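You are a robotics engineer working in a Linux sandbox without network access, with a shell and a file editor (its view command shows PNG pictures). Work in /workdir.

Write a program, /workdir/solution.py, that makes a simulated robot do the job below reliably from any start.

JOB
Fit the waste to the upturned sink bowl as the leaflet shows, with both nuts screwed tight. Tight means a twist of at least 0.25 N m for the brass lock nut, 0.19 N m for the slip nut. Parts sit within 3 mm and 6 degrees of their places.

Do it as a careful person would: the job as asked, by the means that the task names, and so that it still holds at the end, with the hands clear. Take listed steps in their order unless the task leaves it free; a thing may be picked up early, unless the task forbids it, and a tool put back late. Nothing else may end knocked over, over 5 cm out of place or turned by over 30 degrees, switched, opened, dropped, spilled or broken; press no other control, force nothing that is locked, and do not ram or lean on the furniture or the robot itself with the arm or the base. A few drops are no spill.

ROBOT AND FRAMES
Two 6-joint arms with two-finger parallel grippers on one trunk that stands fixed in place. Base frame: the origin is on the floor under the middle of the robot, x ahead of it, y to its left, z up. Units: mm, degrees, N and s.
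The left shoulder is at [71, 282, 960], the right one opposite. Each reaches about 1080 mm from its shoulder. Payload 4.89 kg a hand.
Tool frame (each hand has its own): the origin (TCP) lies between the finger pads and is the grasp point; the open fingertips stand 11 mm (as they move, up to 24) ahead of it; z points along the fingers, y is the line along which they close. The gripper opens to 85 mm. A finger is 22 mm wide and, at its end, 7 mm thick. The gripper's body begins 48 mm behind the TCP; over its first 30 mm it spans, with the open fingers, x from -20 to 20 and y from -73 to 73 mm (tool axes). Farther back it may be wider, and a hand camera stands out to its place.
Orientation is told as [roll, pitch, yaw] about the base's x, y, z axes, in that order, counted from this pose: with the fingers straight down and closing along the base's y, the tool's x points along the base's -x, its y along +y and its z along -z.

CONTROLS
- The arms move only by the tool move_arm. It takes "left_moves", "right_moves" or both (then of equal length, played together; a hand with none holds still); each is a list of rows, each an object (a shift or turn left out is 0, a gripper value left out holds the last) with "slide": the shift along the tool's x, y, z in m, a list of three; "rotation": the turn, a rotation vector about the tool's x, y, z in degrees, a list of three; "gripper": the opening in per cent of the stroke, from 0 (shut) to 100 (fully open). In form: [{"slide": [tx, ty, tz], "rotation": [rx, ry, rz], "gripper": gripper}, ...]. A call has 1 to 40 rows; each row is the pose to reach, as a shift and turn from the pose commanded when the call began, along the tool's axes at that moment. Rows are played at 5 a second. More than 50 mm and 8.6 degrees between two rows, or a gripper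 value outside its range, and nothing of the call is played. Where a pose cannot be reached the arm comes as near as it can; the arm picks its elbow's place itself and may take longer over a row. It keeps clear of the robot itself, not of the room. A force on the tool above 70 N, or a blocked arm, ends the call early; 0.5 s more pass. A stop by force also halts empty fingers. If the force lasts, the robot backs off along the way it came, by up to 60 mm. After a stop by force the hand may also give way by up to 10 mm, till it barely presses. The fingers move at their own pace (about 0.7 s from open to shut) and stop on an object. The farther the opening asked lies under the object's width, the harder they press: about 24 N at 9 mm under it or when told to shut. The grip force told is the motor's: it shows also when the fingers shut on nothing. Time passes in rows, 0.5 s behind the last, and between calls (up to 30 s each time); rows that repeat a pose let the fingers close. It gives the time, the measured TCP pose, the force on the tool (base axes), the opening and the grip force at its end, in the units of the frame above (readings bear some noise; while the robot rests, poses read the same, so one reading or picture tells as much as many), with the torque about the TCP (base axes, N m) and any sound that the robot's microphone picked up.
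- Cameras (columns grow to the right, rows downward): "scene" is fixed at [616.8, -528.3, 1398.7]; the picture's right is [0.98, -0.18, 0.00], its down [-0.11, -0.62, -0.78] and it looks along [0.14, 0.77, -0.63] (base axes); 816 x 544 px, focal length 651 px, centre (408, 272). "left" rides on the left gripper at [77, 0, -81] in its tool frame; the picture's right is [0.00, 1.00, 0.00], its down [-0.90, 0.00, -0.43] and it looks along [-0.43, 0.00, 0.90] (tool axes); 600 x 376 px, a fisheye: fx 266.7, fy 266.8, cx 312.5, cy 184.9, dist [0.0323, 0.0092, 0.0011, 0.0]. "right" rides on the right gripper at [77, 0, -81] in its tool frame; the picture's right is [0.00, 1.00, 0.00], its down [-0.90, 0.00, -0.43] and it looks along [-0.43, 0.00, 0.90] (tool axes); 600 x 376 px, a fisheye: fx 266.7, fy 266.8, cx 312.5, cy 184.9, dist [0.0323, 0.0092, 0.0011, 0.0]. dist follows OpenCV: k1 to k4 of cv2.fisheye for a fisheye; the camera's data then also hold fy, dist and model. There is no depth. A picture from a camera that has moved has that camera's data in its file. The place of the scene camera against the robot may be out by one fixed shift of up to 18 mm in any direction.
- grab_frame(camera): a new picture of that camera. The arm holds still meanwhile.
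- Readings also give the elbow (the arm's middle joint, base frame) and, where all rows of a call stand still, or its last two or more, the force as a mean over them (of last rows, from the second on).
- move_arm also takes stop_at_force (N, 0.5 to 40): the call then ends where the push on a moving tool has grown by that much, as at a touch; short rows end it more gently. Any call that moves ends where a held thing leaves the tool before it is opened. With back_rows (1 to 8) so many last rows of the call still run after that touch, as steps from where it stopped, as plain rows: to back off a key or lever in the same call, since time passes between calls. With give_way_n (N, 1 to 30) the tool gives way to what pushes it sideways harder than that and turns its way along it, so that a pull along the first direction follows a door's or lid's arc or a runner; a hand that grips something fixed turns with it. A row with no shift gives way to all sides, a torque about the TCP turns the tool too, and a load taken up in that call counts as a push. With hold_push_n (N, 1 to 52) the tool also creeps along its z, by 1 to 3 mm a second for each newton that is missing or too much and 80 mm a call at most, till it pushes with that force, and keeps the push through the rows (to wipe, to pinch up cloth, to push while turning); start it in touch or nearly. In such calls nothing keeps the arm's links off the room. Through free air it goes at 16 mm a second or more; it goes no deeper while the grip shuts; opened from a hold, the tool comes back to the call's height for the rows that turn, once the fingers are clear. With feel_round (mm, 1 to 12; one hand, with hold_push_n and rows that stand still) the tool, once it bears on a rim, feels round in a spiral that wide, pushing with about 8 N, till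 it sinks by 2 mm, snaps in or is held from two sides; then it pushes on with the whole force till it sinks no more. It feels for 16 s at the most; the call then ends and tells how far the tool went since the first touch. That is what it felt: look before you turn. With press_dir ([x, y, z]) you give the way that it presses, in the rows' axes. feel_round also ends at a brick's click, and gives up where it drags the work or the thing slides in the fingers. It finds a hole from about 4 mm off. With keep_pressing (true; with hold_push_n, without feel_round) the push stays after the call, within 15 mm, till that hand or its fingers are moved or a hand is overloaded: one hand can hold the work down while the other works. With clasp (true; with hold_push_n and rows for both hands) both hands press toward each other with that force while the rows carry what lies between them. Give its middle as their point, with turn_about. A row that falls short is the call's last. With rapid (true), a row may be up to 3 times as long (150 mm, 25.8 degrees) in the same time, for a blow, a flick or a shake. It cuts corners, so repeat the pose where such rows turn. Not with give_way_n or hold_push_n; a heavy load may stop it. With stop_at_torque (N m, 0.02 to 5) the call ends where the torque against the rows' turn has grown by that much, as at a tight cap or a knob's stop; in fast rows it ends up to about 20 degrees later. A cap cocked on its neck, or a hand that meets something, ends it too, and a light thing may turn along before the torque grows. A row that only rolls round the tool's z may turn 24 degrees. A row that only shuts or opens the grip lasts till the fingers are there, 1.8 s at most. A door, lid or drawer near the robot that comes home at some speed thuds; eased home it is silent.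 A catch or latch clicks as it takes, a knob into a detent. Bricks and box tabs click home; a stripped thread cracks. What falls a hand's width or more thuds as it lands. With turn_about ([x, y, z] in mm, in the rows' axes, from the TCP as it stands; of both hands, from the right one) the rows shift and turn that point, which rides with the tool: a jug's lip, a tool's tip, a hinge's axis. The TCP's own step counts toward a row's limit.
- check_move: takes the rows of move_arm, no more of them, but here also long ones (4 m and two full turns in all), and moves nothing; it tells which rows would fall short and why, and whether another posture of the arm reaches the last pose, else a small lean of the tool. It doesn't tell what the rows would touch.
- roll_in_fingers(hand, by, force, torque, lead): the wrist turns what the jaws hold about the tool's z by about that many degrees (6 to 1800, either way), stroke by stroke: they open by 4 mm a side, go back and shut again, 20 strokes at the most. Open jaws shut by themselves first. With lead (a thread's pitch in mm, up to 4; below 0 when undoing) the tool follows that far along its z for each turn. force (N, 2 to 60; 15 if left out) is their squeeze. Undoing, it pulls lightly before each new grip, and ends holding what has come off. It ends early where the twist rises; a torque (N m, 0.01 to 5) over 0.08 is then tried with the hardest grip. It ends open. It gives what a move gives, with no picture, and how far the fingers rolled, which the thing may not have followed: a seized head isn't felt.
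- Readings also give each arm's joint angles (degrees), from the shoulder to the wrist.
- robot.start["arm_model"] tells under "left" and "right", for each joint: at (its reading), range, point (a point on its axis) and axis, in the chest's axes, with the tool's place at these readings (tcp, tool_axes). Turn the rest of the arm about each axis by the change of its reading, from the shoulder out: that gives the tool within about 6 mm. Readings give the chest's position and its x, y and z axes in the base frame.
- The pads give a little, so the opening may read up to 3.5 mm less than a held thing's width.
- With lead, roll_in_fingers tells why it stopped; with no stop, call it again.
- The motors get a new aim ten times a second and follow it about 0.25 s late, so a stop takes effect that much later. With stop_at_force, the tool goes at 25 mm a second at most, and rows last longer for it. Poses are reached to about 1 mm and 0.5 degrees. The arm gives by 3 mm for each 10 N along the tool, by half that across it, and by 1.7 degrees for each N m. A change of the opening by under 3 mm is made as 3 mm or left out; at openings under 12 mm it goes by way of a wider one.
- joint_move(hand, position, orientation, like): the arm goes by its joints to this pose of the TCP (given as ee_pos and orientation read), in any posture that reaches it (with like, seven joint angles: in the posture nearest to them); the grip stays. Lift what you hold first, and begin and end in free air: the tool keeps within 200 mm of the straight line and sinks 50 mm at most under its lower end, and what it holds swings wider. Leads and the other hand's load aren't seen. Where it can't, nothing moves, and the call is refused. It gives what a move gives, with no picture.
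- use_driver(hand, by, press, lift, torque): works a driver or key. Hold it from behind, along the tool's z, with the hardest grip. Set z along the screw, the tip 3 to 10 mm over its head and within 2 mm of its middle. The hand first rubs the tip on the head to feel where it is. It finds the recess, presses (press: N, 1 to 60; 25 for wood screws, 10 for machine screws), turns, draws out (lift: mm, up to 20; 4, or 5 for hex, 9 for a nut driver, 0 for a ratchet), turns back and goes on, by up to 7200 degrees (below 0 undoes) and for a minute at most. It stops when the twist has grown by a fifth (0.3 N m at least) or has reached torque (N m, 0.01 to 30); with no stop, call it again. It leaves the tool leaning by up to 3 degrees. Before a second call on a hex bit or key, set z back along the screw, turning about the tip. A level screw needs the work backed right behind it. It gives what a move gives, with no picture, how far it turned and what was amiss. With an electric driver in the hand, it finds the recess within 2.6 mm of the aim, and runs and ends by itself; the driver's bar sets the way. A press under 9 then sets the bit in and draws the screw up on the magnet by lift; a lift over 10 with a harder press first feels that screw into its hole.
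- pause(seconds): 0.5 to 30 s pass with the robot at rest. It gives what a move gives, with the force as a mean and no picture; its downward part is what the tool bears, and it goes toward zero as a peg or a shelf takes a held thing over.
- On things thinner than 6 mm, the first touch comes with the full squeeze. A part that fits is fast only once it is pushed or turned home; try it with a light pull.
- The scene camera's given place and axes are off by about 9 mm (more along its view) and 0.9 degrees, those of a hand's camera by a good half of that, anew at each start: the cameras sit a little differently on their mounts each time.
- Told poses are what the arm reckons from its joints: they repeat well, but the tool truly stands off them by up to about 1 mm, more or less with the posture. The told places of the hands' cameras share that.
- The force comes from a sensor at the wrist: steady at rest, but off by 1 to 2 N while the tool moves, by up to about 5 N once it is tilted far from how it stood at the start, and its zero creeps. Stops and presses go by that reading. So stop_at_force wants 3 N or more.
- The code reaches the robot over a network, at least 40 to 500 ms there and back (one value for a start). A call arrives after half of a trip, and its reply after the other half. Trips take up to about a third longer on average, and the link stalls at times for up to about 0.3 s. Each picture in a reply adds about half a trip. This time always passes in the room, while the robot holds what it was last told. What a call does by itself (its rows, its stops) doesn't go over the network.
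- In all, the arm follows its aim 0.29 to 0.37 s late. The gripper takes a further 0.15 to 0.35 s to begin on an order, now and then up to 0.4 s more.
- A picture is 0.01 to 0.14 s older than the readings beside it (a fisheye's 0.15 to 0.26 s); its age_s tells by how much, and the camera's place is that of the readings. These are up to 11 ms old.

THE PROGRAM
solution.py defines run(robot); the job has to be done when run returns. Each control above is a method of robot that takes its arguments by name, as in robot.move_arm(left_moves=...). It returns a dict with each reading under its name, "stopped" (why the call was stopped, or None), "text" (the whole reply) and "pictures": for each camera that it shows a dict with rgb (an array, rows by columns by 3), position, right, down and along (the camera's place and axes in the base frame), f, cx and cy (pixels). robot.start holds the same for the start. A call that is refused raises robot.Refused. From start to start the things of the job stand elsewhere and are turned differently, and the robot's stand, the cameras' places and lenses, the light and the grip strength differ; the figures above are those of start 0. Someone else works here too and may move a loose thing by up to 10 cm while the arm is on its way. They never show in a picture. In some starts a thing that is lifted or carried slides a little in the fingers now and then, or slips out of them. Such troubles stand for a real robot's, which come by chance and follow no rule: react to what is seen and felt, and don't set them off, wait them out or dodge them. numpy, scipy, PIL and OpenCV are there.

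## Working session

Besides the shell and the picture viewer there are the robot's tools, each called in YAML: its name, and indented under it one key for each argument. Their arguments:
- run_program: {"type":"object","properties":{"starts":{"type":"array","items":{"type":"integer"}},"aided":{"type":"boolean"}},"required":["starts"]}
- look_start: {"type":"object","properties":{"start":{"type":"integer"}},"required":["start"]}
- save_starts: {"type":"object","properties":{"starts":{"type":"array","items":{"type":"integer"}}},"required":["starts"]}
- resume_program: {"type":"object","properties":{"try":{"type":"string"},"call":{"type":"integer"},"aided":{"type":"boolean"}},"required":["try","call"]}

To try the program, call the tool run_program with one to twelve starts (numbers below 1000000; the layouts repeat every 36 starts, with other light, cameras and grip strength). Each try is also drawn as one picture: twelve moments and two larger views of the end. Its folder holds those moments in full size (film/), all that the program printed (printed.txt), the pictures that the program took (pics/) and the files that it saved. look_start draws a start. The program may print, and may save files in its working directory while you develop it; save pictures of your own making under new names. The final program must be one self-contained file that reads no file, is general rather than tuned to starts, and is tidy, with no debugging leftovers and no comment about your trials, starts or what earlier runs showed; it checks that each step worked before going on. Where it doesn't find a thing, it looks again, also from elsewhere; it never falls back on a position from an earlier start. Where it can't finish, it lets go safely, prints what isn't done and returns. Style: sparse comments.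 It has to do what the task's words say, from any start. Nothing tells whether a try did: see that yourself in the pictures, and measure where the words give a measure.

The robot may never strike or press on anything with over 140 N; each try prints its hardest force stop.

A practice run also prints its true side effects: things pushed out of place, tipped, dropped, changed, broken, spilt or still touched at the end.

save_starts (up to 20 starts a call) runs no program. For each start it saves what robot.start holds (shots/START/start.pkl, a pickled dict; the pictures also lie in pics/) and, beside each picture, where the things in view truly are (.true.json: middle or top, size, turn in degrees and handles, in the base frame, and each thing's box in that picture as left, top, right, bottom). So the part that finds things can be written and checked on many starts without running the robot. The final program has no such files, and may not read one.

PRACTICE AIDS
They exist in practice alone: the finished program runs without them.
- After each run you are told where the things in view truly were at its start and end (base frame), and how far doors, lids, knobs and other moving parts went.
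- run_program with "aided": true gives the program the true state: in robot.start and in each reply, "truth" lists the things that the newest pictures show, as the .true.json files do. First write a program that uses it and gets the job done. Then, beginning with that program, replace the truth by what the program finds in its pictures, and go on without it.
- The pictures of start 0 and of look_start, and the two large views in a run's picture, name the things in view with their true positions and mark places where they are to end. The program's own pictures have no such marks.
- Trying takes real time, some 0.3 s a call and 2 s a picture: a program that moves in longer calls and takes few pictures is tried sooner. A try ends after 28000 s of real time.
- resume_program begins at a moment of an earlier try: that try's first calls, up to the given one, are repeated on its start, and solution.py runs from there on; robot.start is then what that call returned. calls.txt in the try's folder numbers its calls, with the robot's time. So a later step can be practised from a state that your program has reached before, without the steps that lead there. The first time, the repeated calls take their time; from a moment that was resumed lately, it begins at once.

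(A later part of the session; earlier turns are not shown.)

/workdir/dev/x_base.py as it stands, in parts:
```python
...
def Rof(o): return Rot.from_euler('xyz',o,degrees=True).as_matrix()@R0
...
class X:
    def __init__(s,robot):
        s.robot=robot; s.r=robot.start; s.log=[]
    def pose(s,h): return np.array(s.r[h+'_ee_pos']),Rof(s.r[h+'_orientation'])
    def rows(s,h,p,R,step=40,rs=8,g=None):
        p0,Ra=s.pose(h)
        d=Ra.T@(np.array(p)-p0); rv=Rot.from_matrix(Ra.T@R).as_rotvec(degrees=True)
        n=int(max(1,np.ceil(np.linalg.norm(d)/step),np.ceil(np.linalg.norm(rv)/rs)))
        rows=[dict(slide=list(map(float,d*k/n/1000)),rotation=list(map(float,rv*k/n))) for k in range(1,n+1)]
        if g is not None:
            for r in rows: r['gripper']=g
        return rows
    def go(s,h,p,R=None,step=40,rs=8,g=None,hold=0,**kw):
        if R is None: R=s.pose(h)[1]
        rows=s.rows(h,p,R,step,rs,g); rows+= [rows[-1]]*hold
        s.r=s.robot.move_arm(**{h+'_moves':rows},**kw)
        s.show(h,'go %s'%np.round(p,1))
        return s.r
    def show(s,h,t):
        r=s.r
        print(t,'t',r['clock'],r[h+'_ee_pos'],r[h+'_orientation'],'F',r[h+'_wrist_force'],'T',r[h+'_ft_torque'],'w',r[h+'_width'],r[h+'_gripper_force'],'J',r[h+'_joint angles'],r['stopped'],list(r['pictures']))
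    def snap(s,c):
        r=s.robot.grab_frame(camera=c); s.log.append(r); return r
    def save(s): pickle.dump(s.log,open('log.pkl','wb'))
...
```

View /workdir/v/a.jpg

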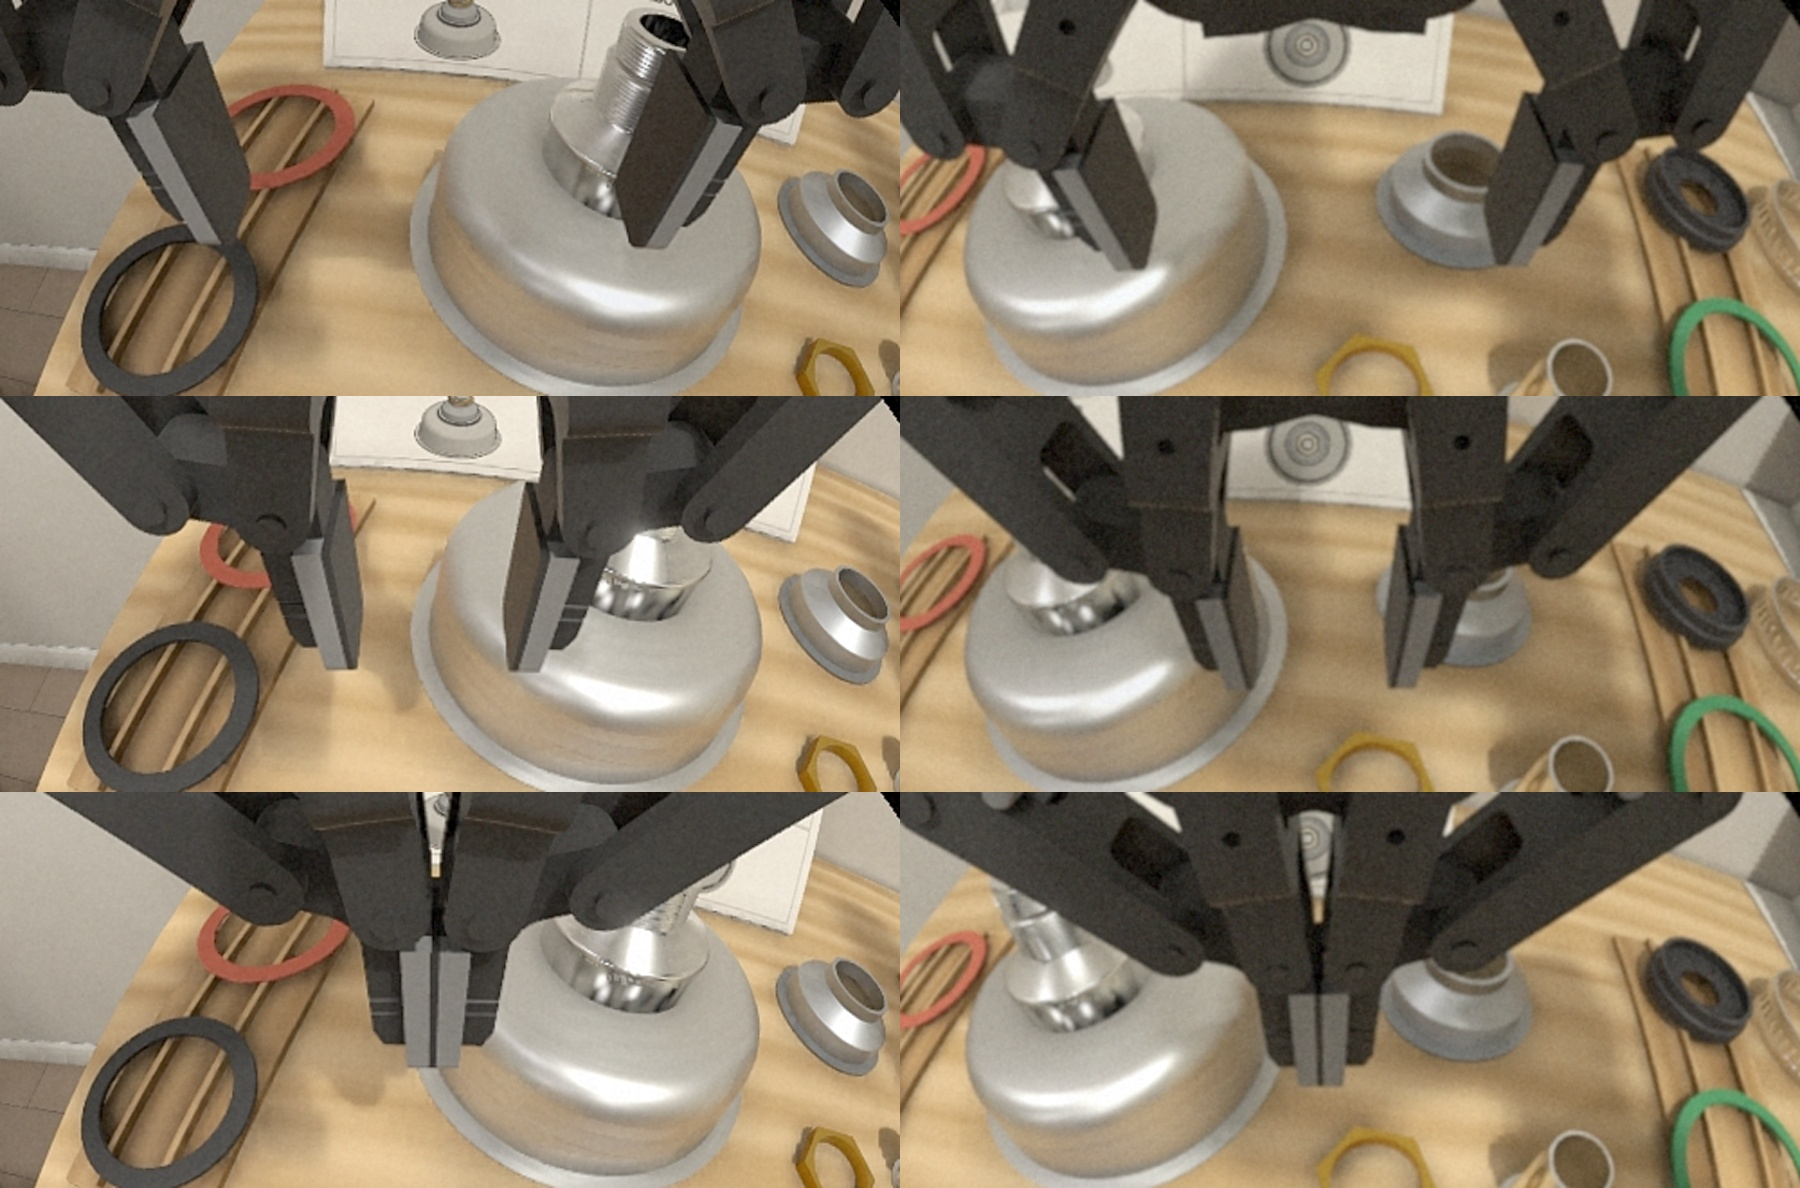

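```bash
cd /workdir; cat > dev/meas.py <<'E'
import sys; sys.path.insert(0,'dev')
from x_base import *
from scipy.optimize import least_squares
np.set_printoptions(precision=2,suppress=True,linewidth=200)
M0=Rot.from_euler('xyz',[-25.5,0,90],degrees=True).as_matrix()
T0={'left':np.array([78.07,-.13,-82.95]),'right':np.array([76.67,.6,-83.43])}
class Shot:
    def __init__(s,r,h):
        p=r['pictures'][h]; s.h=h; s.pic=p; s.rgb=p['rgb']; s.im=cv2.GaussianBlur(p['rgb'].astype(np.float32),(0,0),0.6)
        C=Rot.from_matrix(np.array([p['right'],p['down'],p['along']]).T).as_matrix()
        s.R=C@M0.T; s.p=p['position']-s.R@T0[h]; s.w=r.get('read',r).get(h+'_width'); s.tag=r.get('tag'); s.truth={t['name']:t for t in r.get('truth',[])}
    def ptool(s,P,m):
        M=M0@Rot.from_rotvec(m[3:6],degrees=True).as_matrix()
        Q=(P-T0[s.h]-M0@m[:3])@M
        rr=np.hypot(Q[:,0],Q[:,1])+1e-9; th=np.arctan2(rr,Q[:,2]); k=s.pic['dist']; t2=th*th
        d=th*(1+t2*(k[0]+(m[7]/100 if len(m)>7 else 0)+t2*(k[1]+t2*(k[2]+t2*k[3]))))/rr*(1+(m[6]/100 if len(m)>6 else 0))
        return np.c_[s.pic['f']*Q[:,0]*d+s.pic['cx'],s.pic['fy']*Q[:,1]*d+s.pic['cy']]+(m[8:10] if len(m)>8 else 0)
    def tool(s,P): return (P-s.p)@s.R
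    def eye(s,m): return s.p+s.R@(T0[s.h]+M0@m[:3])
def search(im,u,n,w,pol=0):
    t=np.arange(-w-1,w+1.01,.25); tg=np.c_[-n[:,1],n[:,0]]
    prof=0
    for o in (-1.5,0,1.5):
        G=(u+tg*o)[:,None]+t[None,:,None]*n[:,None]
        prof=prof+cv2.remap(im,G[...,0].astype(np.float32),G[...,1].astype(np.float32),cv2.INTER_CUBIC)/3
    d=prof[:,4:]-prof[:,:-4]; t=t[2:-2]
    g=np.linalg.norm(d,axis=2) if pol==0 else np.maximum(0,pol*d.sum(2)/1.7)
    pk=(g[:,1:-1]>=g[:,2:])&(g[:,1:-1]>g[:,:-2])
    sc=g[:,1:-1]*pk*np.exp(-.5*(t[1:-1]/(w*.7))**2)
    i=sc.argmax(1)+1; a=np.arange(len(u)); l,c,r=g[a,i-1],g[a,i],g[a,i+1]
    off=t[i]+.25*.5*(l-r)/np.minimum(l-2*c+r,-1e-6)
    ok=(sc.max(1)>4)&(u[:,0]>8)&(u[:,0]<592)&(u[:,1]>4)&(u[:,1]<371)
    return u+np.clip(off,-w-1,w+1)[:,None]*n,ok
def circ(r,z,N=72):
    a=np.arange(N)*2*np.pi/N
    return np.c_[r*np.cos(a),r*np.sin(a),np.full(N,z)],np.c_[-np.sin(a),np.cos(a),0*a]
def tip(w): return 11+np.sqrt(57.5**2-(w/2-5.6)**2)-44
def line(a,b,N):
    a,b=np.array(a,float),np.array(b,float); t=np.linspace(0,1,N)[:,None]
    return a+(b-a)*t,np.tile((b-a)/np.linalg.norm(b-a),(N,1))
def solve(x0,sig,curves,ws,verbose=True):
    x=np.array(x0,float); sig=np.array(sig,float)
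    for w in ws:
        obs=[]
        for s,m,P,Tg,pol,vis in curves(x):
            u=s.ptool(P,m); d=s.ptool(P+.1*Tg,m)-u; d/=np.linalg.norm(d,axis=1)[:,None]; n=np.c_[d[:,1],-d[:,0]]
            q,ok=search(s.im,u,n,w,pol); obs.append((q,n,ok&vis))
        def res(x): return np.concatenate([((s.ptool(P,m)-q)*n).sum(1)[ok] for (s,m,P,*_),(q,n,ok) in zip(curves(x),obs)])
        r=res(x); J=np.array([(res(x+1e-3*e)-r)/1e-3 for e in np.eye(len(x))]).T; dx=0*x
        for it in range(8):
            wt=1/(1+((r+J@dx)/(0.15*w+.1))**2)**2/.25
            H=(J.T*wt)@J+np.diag(sig**-2.)
            dx=-np.linalg.solve(H,(J.T*wt)@r+(x-x0)/sig**2)
        x=x+dx
    if verbose: print('n',len(r),'med',np.median(abs(r+J@dx)).round(3))
    return x,np.sqrt(np.diag(np.linalg.inv(H)))
def draw(cs,out,nc=3,sc=2,crop=None):
    ims={}
    for s,m,P,Tg,pol,vis in cs:
        im=ims.setdefault(id(s),[cv2.resize(s.rgb[:,:,::-1],None,fx=sc,fy=sc,interpolation=cv2.INTER_CUBIC),[]])
        U=(s.ptool(P,m)[vis&np.ones(len(P),bool)]+.5)*sc-.5; im[1].append(U)
        for u in U: cv2.circle(im[0],(int(round(u[0])),int(round(u[1]))),1,(0,255,0),-1)
    L=[]
    for im,U in ims.values():
        if crop:
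            U=np.vstack(U); c=(U.min(0)+U.max(0))/2; im=cv2.getRectSubPix(im,(crop,crop),tuple(map(float,c.round()+.5)))
        L.append(im[::-1,::-1])
    while len(L)%nc: L.append(L[0]*0)
    cv2.imwrite(out,np.vstack([np.hstack(L[i:i+nc]) for i in range(0,len(L),nc)]))
def load(f):
    log=pickle.load(open(f,'rb'))
    return [Shot(r,h) for r in log if 'tag' in r for h in r['pictures']]
def pads(w,dz=0,dx=11,dw=0):
    z=tip(w)+dz; out=[]
    for sg in (1,-1):
        y=sg*(w+dw)/2
        for a,b,N in (((-dx,y,z-30),(-dx,y,z-2),20),((-dx+2,y,z),(dx-2,y,z),14),((dx,y+sg*1.5,z),(dx,y+sg*5.5,z),6)):
            P,T=line(a,b,N); out.append((P,T*sg))
    return np.vstack([o[0] for o in out]),np.vstack([o[1] for o in out])
E
cat > /tmp/k.py <<'E'
import sys; sys.path.insert(0,'dev')
from meas import *
S=load('runs/005_start19/log.pkl')
L=[s for s in S if s.h=='left']
def cv(x):
    m=x[:10]; out=[]
    for s in L:
        if s.tag=='rubber seal': c=x[10:13]; rs=[(x[19],0),(x[20],0)]
        elif s.tag=='fibre ring': c=x[13:16]; rs=[(x[21],0),(x[22],0)]
        elif 'bowl' in s.tag: c=x[16:19]; rs=[(x[23],0)]
        else: continue
        th={'r':4,'f':2,'u':1.5}[s.tag[0]]
        for k,(r,z) in enumerate(rs):
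            P,T=circ(r,z); e=s.eye(m0)-c0[s.tag[0]]
            P0=circ((55,43)[k] if s.tag[0]!='u' else 110,0)[0]
            facing=((e-P0)*P0)[:,:2].sum(1)*(1 if k==0 else -1)>0
            P[facing,2]-=th
            out.append((s,m,s.tool(P+c),T@s.R,0,True))
    return out
c0={'r':np.array([698,219,754.]),'f':np.array([837,181,752.]),'u':np.array([760,-25,735.5])}
m0=np.zeros(10)
F=[s for s in L if s.tag=='fingers' and s.w>30]
m,sd=solve(np.zeros(6),[4,4,8,.5,.5,.5],lambda x:[(s,x,*pads(s.w),-1,True) for s in F],[20,20,12,8,4,2,2]); print(m,sd)
m,sd=solve(np.zeros(6),[4,4,8,.5,.5,.5],lambda x:[(s,x,*pads(s.w),1,True) for s in F],[20,20,12,8,4,2,2]); print(m,sd)
draw([(s,m,*pads(s.w),1,True) for s in F[:3]],'v/a.jpg',3,2,600)
for lens in (1e-4,3):
    x0=np.r_[m,0,0,0,0,c0['r'],c0['f'],c0['u'],55,43,55,43,110]
    x,sd=solve(x0,[9,9,9,2,2,2,lens,lens,lens,lens]+[3]*9+[2]*5,cv,[8,6,4,2,2,1.5]); print(x,sd,sep='\n')
    y,sd=solve([0,11,0],[3,3,3],lambda y:[(s,x[:10],*pads(s.w,*y),1,True) for s in F],[4,2,2]); print(y)
    y,sd=solve([0,0,0,0],[3,3,3,3],lambda y:[(s,x[:10],pads(s.w,0,11,y[3])[0]+y[:3],pads(s.w)[1],1,True) for s in F],[4,2,2]); print(y)
E
python3 /tmp/k.py
```

```text
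n 98 med 0.813
[-0.08 -2.5   5.95  0.19 -0.52 -0.75] [0.79 0.77 0.52 0.42 0.31 0.28]
n 278 med 0.142
[ 1.18  1.11 18.1  -0.14  0.1  -0.56] [0.32 0.34 0.16 0.22 0.15 0.08]
n 1914 med 0.263
[  1.04   1.    17.58  -0.24   0.16  -0.65   0.    -0.    -0.    -0.   698.   218.34 754.3  836.79 179.96 752.35 759.93 -25.84 736.96  55.77  43.35  55.75  43.2  109.66]
[0.11 0.09 0.13 0.02 0.04 0.06 0.   0.   0.   0.   0.04 0.03 0.09 0.04 0.03 0.08 0.09 0.07 0.41 0.05 0.05 0.06 0.05 0.17]
n 278 med 0.174
[-0.65 10.68 -0.13]
n 279 med 0.154
[ 0.38  0.04 -0.7  -0.14]
n 1909 med 0.255
[  1.04   0.98  17.74  -0.31  -0.01  -0.66   0.04  -0.35  -0.78   0.31 698.01 218.34 754.26 836.81 179.97 752.32 759.91 -25.84 736.96  55.73  43.31  55.72  43.16 109.67]
[0.11 0.12 0.24 0.33 0.36 0.06 0.14 0.32 1.62 1.55 0.04 0.03 0.09 0.04 0.03 0.09 0.09 0.07 0.44 0.08 0.07 0.08 0.07 0.23]
n 277 med 0.188
[-0.51 10.76 -0.12]
n 279 med 0.16
[ 0.43  0.07 -0.66 -0.2 ]
```

View /workdir/v/a.jpg

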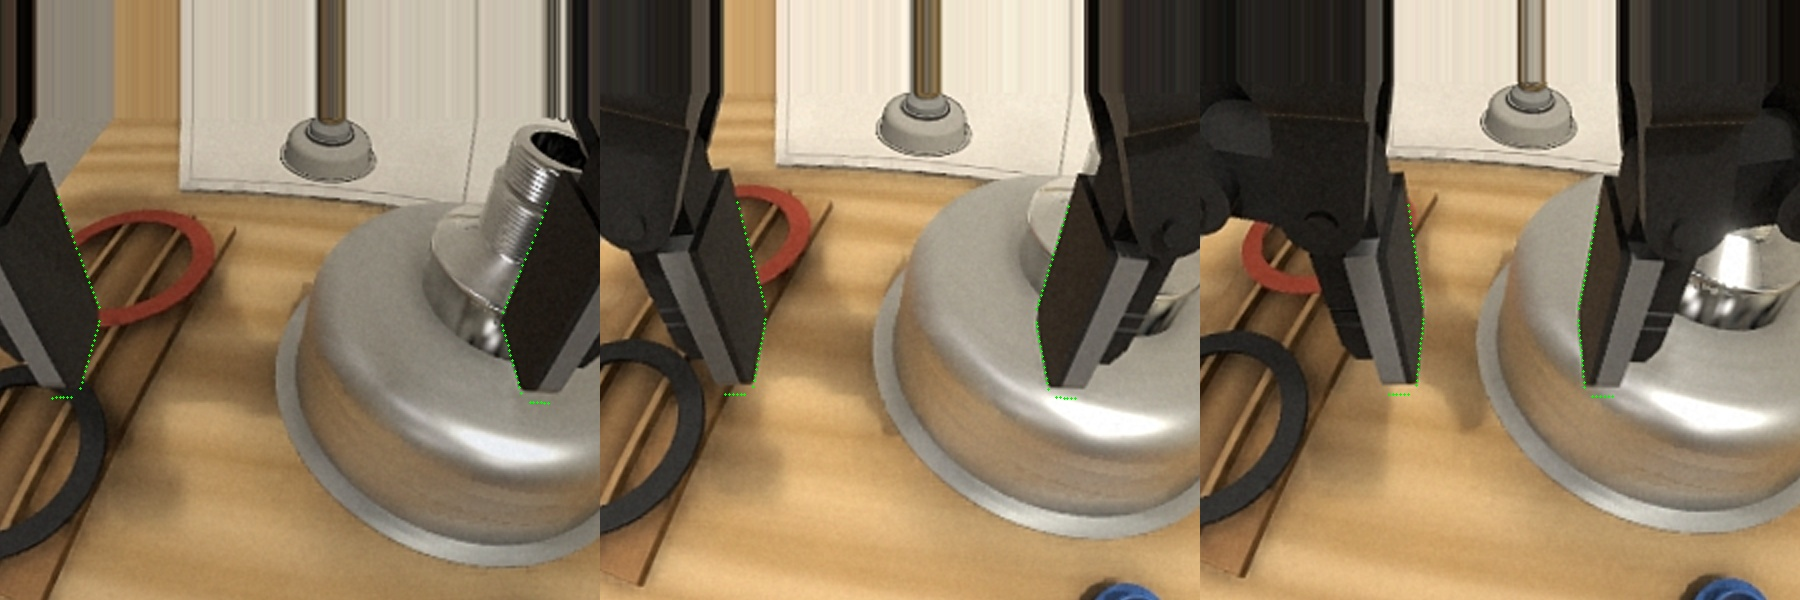

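```bash
cd /workdir; cat > /tmp/k.py <<'E'
import sys; sys.path.insert(0,'dev')
from meas import *
S=load('runs/005_start19/log.pkl')
m=np.array([1.04,1,17.58,-.24,.16,-.65])
F=[s for s in S if s.tag=='fingers' and s.h=='left']
out=[]
for s in (F[0],F[2]):
    sc=7
    im=cv2.resize((255*(s.rgb[:,:,::-1]/255.)**.6).astype(np.uint8),None,fx=sc,fy=sc,interpolation=cv2.INTER_CUBIC)
    P=np.array([[x,-s.w/2-y,tip(s.w)-z] for x in (-11,11) for y in (0,7.5) for z in (0,37.5)])
    U=(s.ptool(P,m)+.5)*sc-.5
    for u in U: cv2.circle(im,(int(u[0]),int(u[1])),3,(0,255,0),-1)
    out.append(cv2.getRectSubPix(im,(700,1000),tuple(map(float,U.mean(0))))[::-1,::-1])
cv2.imwrite('v/a.jpg',np.hstack(out))
E
python3 /tmp/k.py
```

```text
(no output)
```

View /workdir/v/a.jpg

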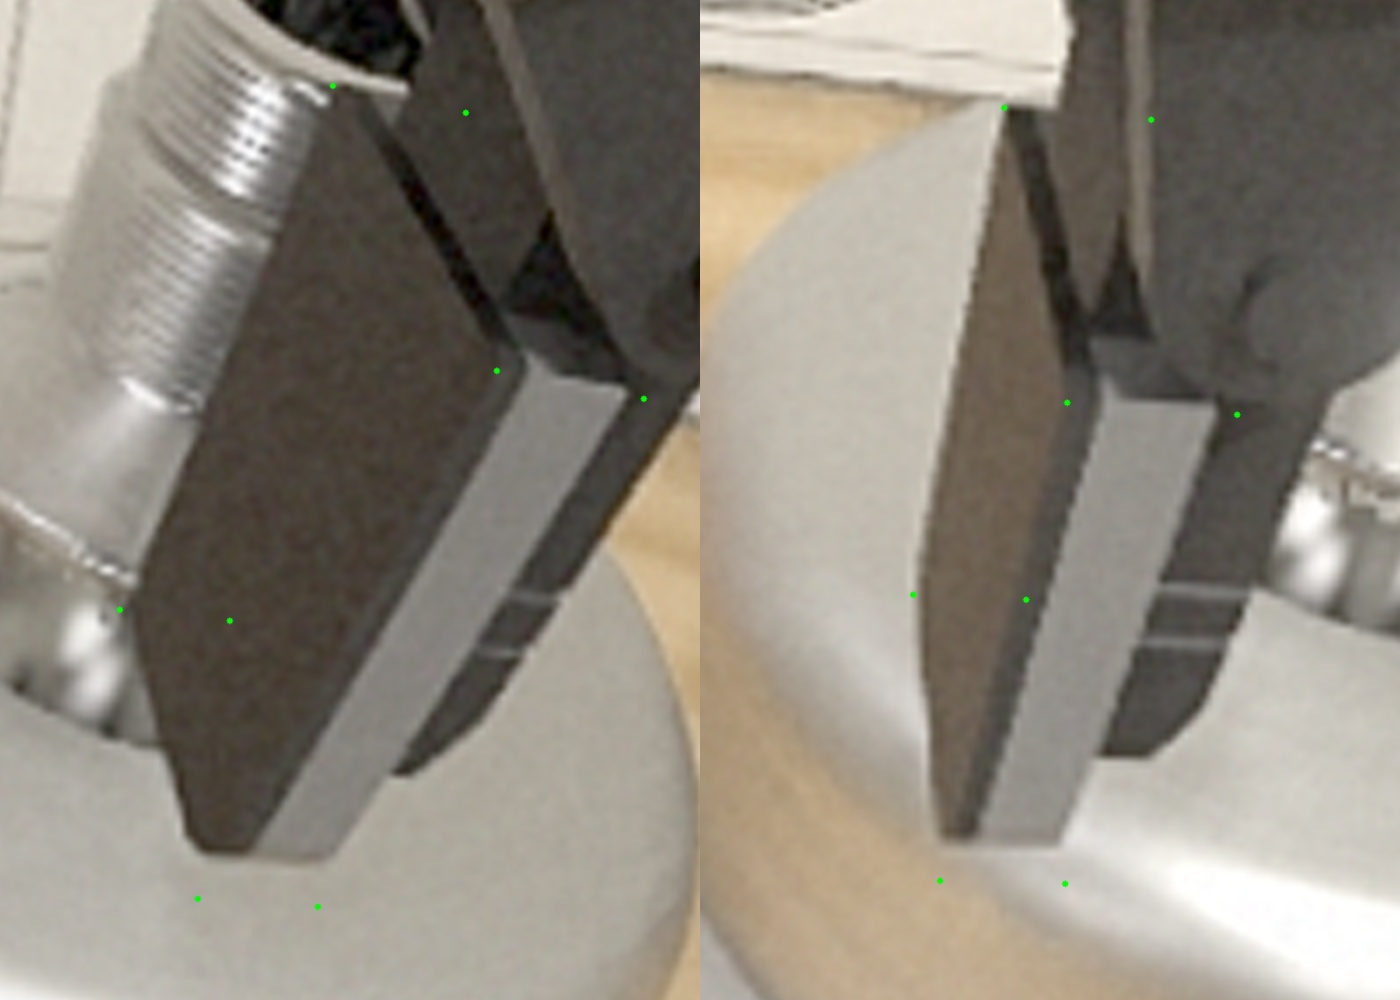

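```bash
cd /workdir; cat > /tmp/k.py <<'E'
import sys; sys.path.insert(0,'dev')
from meas import *
S=load('runs/005_start19/log.pkl')
ms={'left':np.array([1.04,1,17.58,-.24,.16,-.65])}
def pads2(w,dz,xf,xn,dw,base=True):
    z=tip(w)+dz; out=[]
    for sg in (1,-1):
        y=sg*(w+dw)/2
        for a,b,N in (((-xf,y,z-30),(-xf,y,z-3),20),((-xf+3,y,z),(xn-3,y,z),14),((xn,y+sg*1.5,z),(xn,y+sg*5.5,z),6)):
            P,T=line(a,b,N); out.append((P,T*sg))
    return np.vstack([o[0] for o in out]),np.vstack([o[1] for o in out])
F=[s for s in S if s.tag=='fingers' and s.w>30 and s.h=='left']
y,sd=solve([-2,11,10.5,0],[3,3,3,3],lambda y:[(s,ms['left'],*pads2(s.w,*y),1,True) for s in F],[4,2,2]); print(y,sd)
F=[s for s in S if s.tag=='fingers' and s.w>30 and s.h=='right']
ms['right'],sd=solve(np.zeros(6),[4,4,8,.5,.5,.5],lambda x:[(s,x,*pads2(s.w,*y),1,True) for s in F],[20,20,12,8,4,2,2]); print(ms['right'],sd)
parts={'upturned sink bowl':[(21,142,1),(14.5,142,-1),(23,122,1),(23,100,1),(41.5,86,1),(41.5,62,1),(110,2,1)],
'pressure cup':[(28,43,1),(24,43,-1),(28,33,1),(46,18,1),(46,2,1),(53,1.5,1)],
'flanged washer':[(14,18.4,1),(11.5,18.4,-1),(19.5,11,1),(19.5,8,1),(11.5,0,-1)],
'tail pipe':[(16.5,65,1),(15,65,-1),(19.5,1,1)],
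'slip nut':[(24.5,17,1),(17,17,-1),(25,0,1)],
'brass lock nut':[(23.5,10,-1),(23.5,0,-1)]}
def vis(P,cs,k,e):
    v=np.ones(len(P),bool)
    for r,z,o in cs:
        if z>cs[k][1]+.1 and o==cs[k][2]:
            Q=P+(e-P)*((z-P[:,2])/(e[2]-P[:,2]))[:,None]; rho=np.hypot(Q[:,0],Q[:,1])
            v&=(rho-r)*o>0
    return v
allc=[]
for n,cs in parts.items():
    L=[s for s in S if s.tag==n and s.h=='right'][1:] if n!='upturned sink bowl' and n!='flanged washer' else [s for s in S if s.tag==n and s.h=='left'][1:]
    c0=np.array(L[0].truth[n]['centre']); c0[2]=734
    def cv(x):
        out=[]
        for s in L:
            for k,(r,z,o) in enumerate(cs):
                P,T=circ(r+x[2+2*k],z+x[3+2*k],48)
                out.append((s,ms[s.h],s.tool(P+c0+[x[0],x[1],0]),T@s.R,0,vis(circ(r,z,48)[0],cs,k,s.eye(ms[s.h])-c0)))
        return out
    x,sd=solve(np.zeros(2+2*len(cs)),[2]*(2+2*len(cs)),cv,[3,3,2,2,1.5]); print(n,x[:2],(x[2:].reshape(-1,2)+np.array(cs)[:,:2]).round(1).tolist())
    allc+=[c for c in cv(x) if c[0] in L[-2:]]
draw(allc,'v/a.jpg',4,3,420)
E
python3 /tmp/k.py
```

```text
n 301 med 0.168
[-0.68 10.63  8.85 -0.17] [0.13 0.12 0.11 0.09]
n 316 med 0.161
[-1.86  2.89  2.87  0.11  0.    0.6 ] [0.36 0.37 0.14 0.19 0.15 0.07]
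n 1090 med 0.294
upturned sink bowl [-0.2  -0.85] [[20.1, 142.4], [14.5, 142.5], [22.9, 122.3], [23.8, 99.7], [41.6, 88.1], [41.8, 63.8], [109.6, 2.9]]
n 959 med 0.205
pressure cup [-0.1  -0.24] [[28.0, 43.0], [24.3, 43.0], [28.3, 32.9], [45.4, 20.1], [45.0, 1.6], [53.8, 2.4]]
n 830 med 0.181
flanged washer [-0.17 -0.15] [[14.0, 18.2], [11.9, 19.2], [20.0, 11.1], [19.9, 8.4], [11.9, 0.8]]
n 639 med 0.224
tail pipe [-0.23 -0.08] [[16.0, 65.2], [14.3, 64.9], [20.1, 2.3]]
n 532 med 0.303
slip nut [-0.06  0.12] [[24.1, 17.3], [16.4, 17.2], [25.6, 0.7]]
n 359 med 0.152
brass lock nut [ 0.58 -0.08] [[24.0, 10.0], [24.2, 0.1]]
```

View /workdir/v/a.jpg

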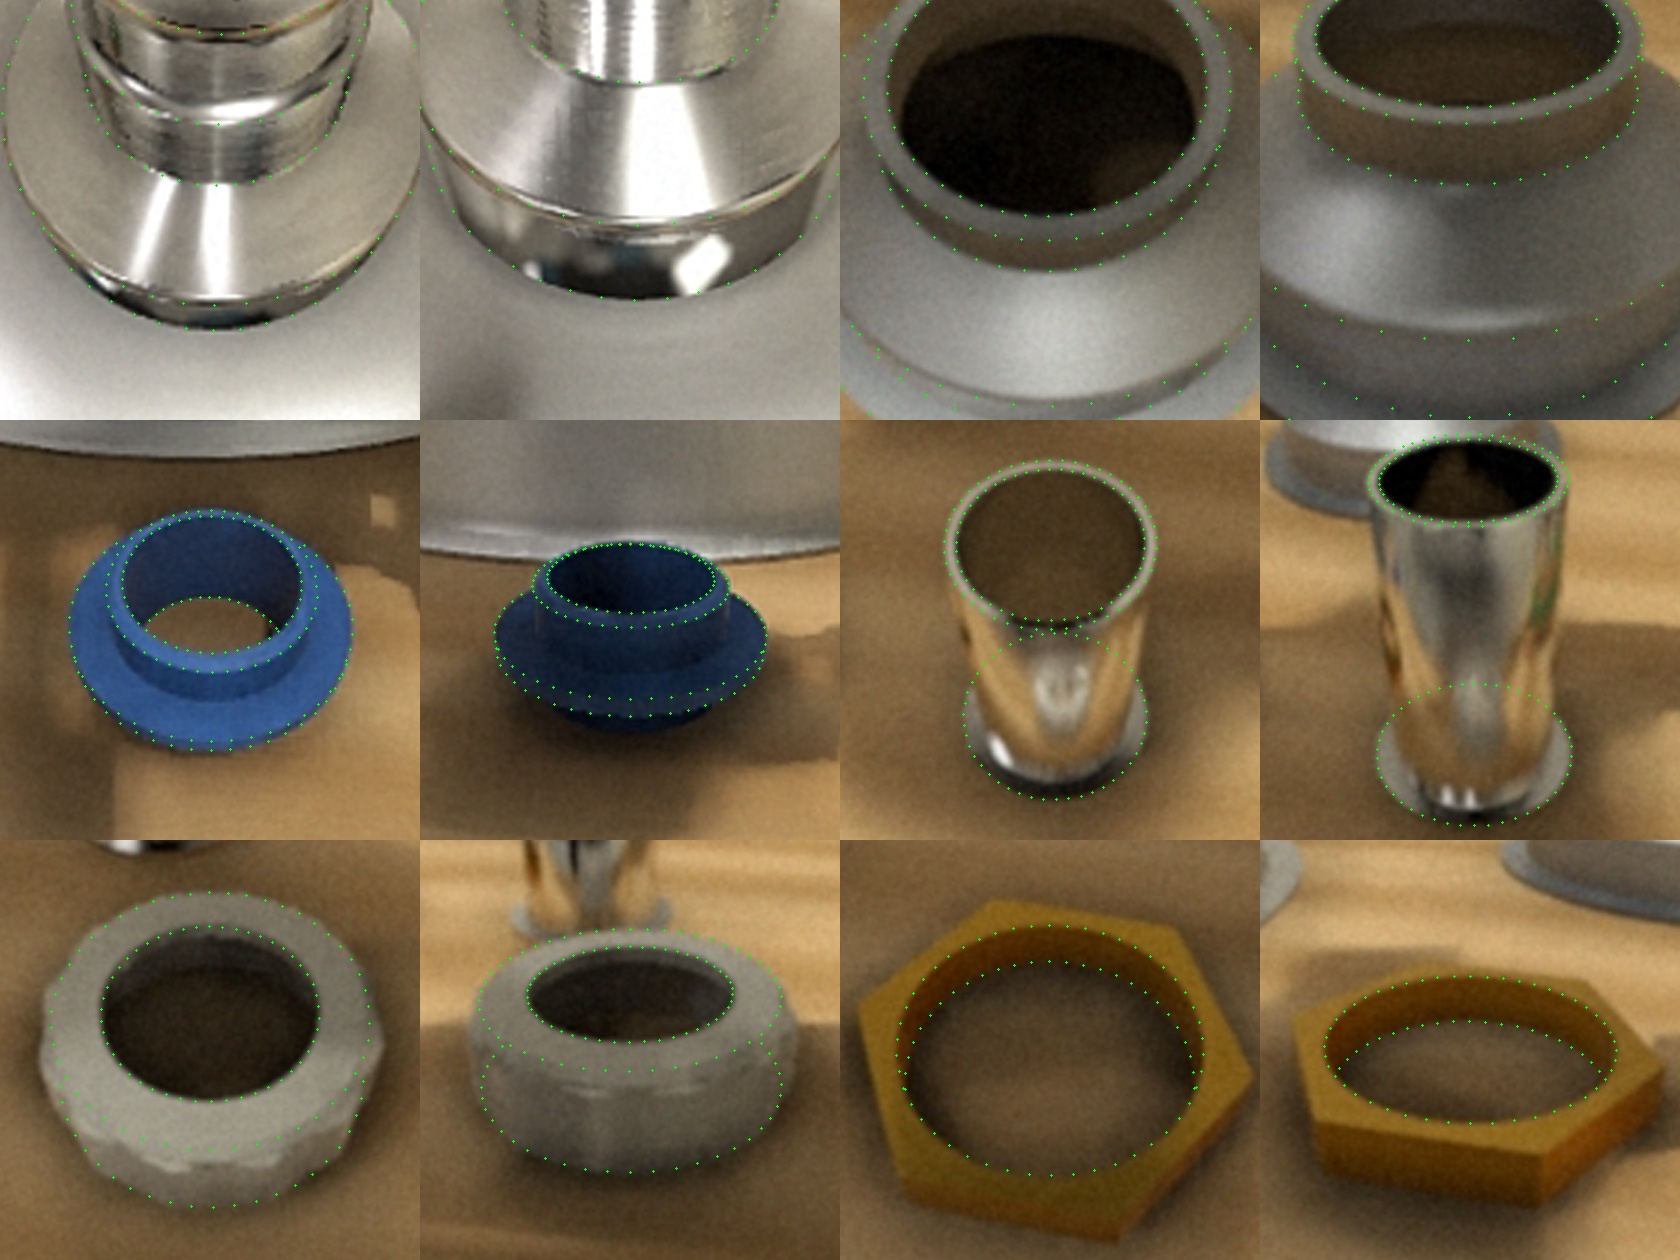

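```bash
cd /workdir
python3 - <<'E'
s=open('dev/x_base.py').read()
s=s.replace("s.robot=robot; s.r=robot.start; s.log=[]","s.robot=robot; s.r=robot.start; s.log=[]; s.T={}\n        if 'left_ee_pos' not in s.r: s.r=robot.pause(seconds=.5)\n        s.cmd={h:s.pose(h) for h in ('left','right')}; s.upd(robot.start)\n    def upd(s,r): s.T.update({t['name']:t for t in r.get('truth',[])})\n    def sync(s,h): s.cmd[h]=s.pose(h)\n    def tr(s,h,*ns):\n        s.snap(h)\n        for n in ns: t=s.T[n]; print('   TRUE',n,t['centre'],t['yaw'],t['tilt'],t['foot_top_z'],t['size'],{k:v for k,v in t.items() if k not in ('name','centre','size','yaw','tilt','foot_top_z','box')})")
s=s.replace("p0,Ra=s.pose(h)","p0,Ra=s.cmd[h]").replace("R=s.pose(h)[1]","R=s.cmd[h][1]")
s=s.replace("        s.show(h,'go","        s.cmd[h]=(np.array(p,float),R)\n        if s.r['stopped'] or 'hold_push_n' in kw or 'give_way_n' in kw or 'out of reach' in s.r['text']: s.sync(h)\n        s.show(h,'go")
s=s.replace(",'J',r[h+'_joint angles'],r['stopped'],list(r['pictures']))",",r['stopped'] or '',[l for l in r['text'].split('\\n') if not l.startswith(('clock','left_','right_','chest','left joints','right joints'))] or '')")
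s=s.replace("s.log.append(r); return r","s.log.append(r); s.upd(r); r['tag']=''; r['read']=dict(s.r); r['cmd']=s.cmd.get(c); return r")
open('dev/x_base.py','w').write(s+"def tip(w): return 11+np.sqrt(57.5**2-(w/2-5.6)**2)-44\nnp.set_printoptions(suppress=True)\n")
E
cat dev/x_base.py > solution.py; cat >> solution.py <<'E'
def run(robot):
    x=X(robot); T=x.T; h='left'
    b=np.array(T['upturned sink bowl']['centre']); b[2]=T['upturned sink bowl']['foot_top_z'][0]
    c=np.array(T['fibre ring']['centre']); R=Rof([0,0,0])
    x.go(h,c+[0,0,200],R)
    rng=np.random.default_rng(0)
    for k in range(24):
        a=(1,1,1,1,1,30)[k%6]
        x.go(h,c+[-20,0,50]+rng.uniform(-a,a,3)*[1,1,.3],Rof(rng.uniform(-a,a,3)*.3*(k>11)),hold=2); x.snap(h)
    print(x.r.keys())
    for n in ('rubber seal','fibre ring'):
        x.go(h,np.array(T[n]['centre'])+[0,0,100],R); x.tr(h,n)
        c=np.array(T[n]['centre']); yaw=T['ring board']['yaw']+90; R=Rof([0,0,yaw]); e=R[:,1]
        g=c+e*49.3+[0,0,24.5-5]
        x.go(h,g+[0,0,30],R,g=40,hold=2)
        x.go(h,g,R,stop_at_force=5)
        x.go(h,g,R,g=0,hold=3); x.tr(h,n)
        x.go(h,g+[0,0,30],R,step=10,hold=2); x.tr(h,n)
        x.go(h,g+[0,0,160],R,step=30,hold=2); x.tr(h,n)
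        g=b+e*49.3+[0,0,24.5-5]
        x.go(h,g+[0,0,170],R,step=30,hold=2); x.tr(h,n)
        x.go(h,g+[0,0,120],R,stop_at_force=4); x.tr(h,n)
        x.go(h,g+[0,0,80],R,stop_at_force=4,step=2); x.tr(h,n); x.snap('scene')
        x.go(h,x.cmd[h][0]+[0,0,4],R,hold=1)
        x.go(h,x.cmd[h][0],R,g=22,hold=3); x.tr(h,n); x.snap('scene')
        x.go(h,g+[0,0,170],R,hold=2); x.tr(h,n)
    x.save()
E
```

```text
(no output)
```

run_program:
  starts: [11]
  aided: true

```text
start 11: the program ran to its end; ended at 96 s after 95 calls; force stops 0; side effects: none; picture: runs/006_start11/film.png
truly, at the start (base frame, mm): rubber seal middle [621.0, 314.0, 759.0], turned -77.0 degrees; fibre ring middle [762.0, 347.0, 758.0], turned -77.0 degrees; pressure cup middle [840.0, -105.0, 762.0], turned -82.0 degrees; flanged washer middle [971.0, -142.0, 750.0], turned -86.0 degrees; tail pipe middle [593.0, 37.0, 773.0], turned -21.0 degrees; brass lock nut middle [687.0, -96.0, 746.0], turned 60.0 degrees; slip nut middle [742.0, -197.0, 749.0], turned -48.0 degrees; chamber gasket middle [756.0, -315.0, 759.0], turned -81.0 degrees; ring board middle [692.0, 330.0, 749.0], turned -77.0 degrees; upturned sink bowl middle [753.0, 105.0, 812.0], turned -81.0 degrees; gasket board middle [830.0, -303.0, 749.0], turned -81.0 degrees
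truly, at the end (base frame, mm): rubber seal middle [752.0, 105.0, 828.0], turned -78.0 degrees; fibre ring middle [752.0, 109.0, 831.0], turned -77.0 degrees; pressure cup middle [840.0, -105.0, 762.0], turned -82.0 degrees; flanged washer middle [971.0, -142.0, 750.0], turned -86.0 degrees; tail pipe middle [593.0, 37.0, 773.0], turned -21.0 degrees; brass lock nut middle [687.0, -96.0, 746.0], turned 60.0 degrees; slip nut middle [742.0, -197.0, 749.0], turned -48.0 degrees; upturned sink bowl middle [753.0, 105.0, 812.0], turned -81.0 degrees; ring board middle [692.0, 330.0, 749.0], turned -77.0 degrees; sink waste leaflet middle [998.0, 145.0, 873.0], turned -81.0 degrees; chamber gasket middle [756.0, -315.0, 759.0], turned -81.0 degrees; gasket board middle [830.0, -303.0, 749.0], turned -81.0 degrees
] w 18.4 0.1  
   TRUE fibre ring [762.0, 347.0, 758.0] -77.0 0 [757.0, 759.0] [110.0, 110.0, 2.0] {}
go [750.9 395.  807.5] t 72.5 [750.7, 394.6, 807.6] [0.2, -0.2, 12.9] F [-0.4, -0.2, 0.2] T [0.02, -0.07, 0.0] w 34.6 0.1  
go [750.9 395.  777.5] t 74.5 [750.6, 394.4, 777.8] [0.2, -0.2, 12.9] F [0.1, 0.0, -0.2] T [0.0, 0.01, 0.01] w 34.6 0.0  
go [750.9 395.  777.5] t 76.7 [750.6, 394.4, 777.8] [0.2, -0.2, 12.9] F [0.1, -0.1, 0.1] T [0.02, 0.0, 0.01] w 13.0 22.7  
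   TRUE fibre ring [761.0, 347.0, 758.0] -77.0 0 [757.0, 759.0] [110.0, 110.0, 2.0] {}
go [750.9 395.  807.5] t 78.7 [750.6, 394.4, 807.5] [0.2, -0.2, 12.9] F [-0.2, 0.4, -0.1] T [-0.04, -0.03, -0.01] w 13.0 22.8  
   TRUE fibre ring [761.0, 347.0, 787.0] -77.0 0 [786.0, 788.0] [110.0, 110.0, 2.0] {}
go [750.9 395.  937.5] t 81.1 [749.9, 395.2, 938.1] [0.2, -0.2, 12.9] F [-0.7, 0.4, -0.7] T [-0.06, -0.11, -0.02] w 13.0 22.8  
   TRUE fibre ring [761.0, 348.0, 918.0] -77.0 0 [917.0, 919.0] [110.0, 110.0, 2.0] {}
go [741.9 153.  930.5] t 84.3 [741.3, 152.5, 930.7] [-0.2, -0.3, 12.9] F [-0.5, 0.4, -0.4] T [-0.07, -0.08, -0.01] w 13.0 22.8  
   TRUE fibre ring [752.0, 105.0, 911.0] -77.0 0 [909.0, 912.0] [110.0, 110.0, 2.0] {}
go [741.9 153.  880.5] t 87.2 [741.4, 152.7, 880.8] [-0.2, -0.4, 12.9] F [-0.7, 0.5, 0.4] T [-0.07, -0.11, 0.02] w 13.0 22.9  
   TRUE fibre ring [752.0, 105.0, 861.0] -77.0 0 [860.0, 863.0] [110.0, 110.0, 2.0] {}
go [741.9 153.  840.5] t 90.3 [741.7, 152.7, 864.3] [-0.4, -0.4, 12.9] F [0.0, 1.0, 0.4] T [-0.08, 0.0, 0.01] w 13.0 22.8 stopped in row 11 (left hand): the force on the tool changed by as much as was asked; the commanded pose now lies on the row's line, as far along as the tool got ["stopped in row 11 (left hand): the force on the tool changed by as much as was asked; the commanded pose now lies on the row's line, as far along as the tool got"]
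   TRUE fibre ring [752.0, 105.0, 845.0] -77.0 1 [843.0, 847.0] [110.0, 110.0, 2.0] {}
go [741.7 152.7 868.3] t 91.8 [741.9, 152.3, 868.5] [0.6, 0.3, 13.4] F [0.3, 0.3, -0.3] T [-0.04, 0.03, 0.0] w 13.0 22.7  
go [741.7 152.7 868.3] t 93.6 [741.9, 152.3, 868.5] [0.6, 0.3, 13.4] F [0.3, 0.6, -0.2] T [-0.09, 0.04, -0.01] w 18.7 0.0  
   TRUE fibre ring [752.0, 109.0, 831.0] -77.0 2 [827.0, 836.0] [110.0, 110.0, 2.0] {}
go [741.9 153.  930.5] t 95.6 [742.4, 152.4, 930.7] [0.6, 0.3, 13.4] F [-0.2, 0.6, -0.8] T [-0.08, -0.04, 0.0] w 18.7 0.1  
   TRUE fibre ring [752.0, 109.0, 831.0] -77.0 2 [827.0, 836.0] [110.0, 110.0, 2.0] {}
```

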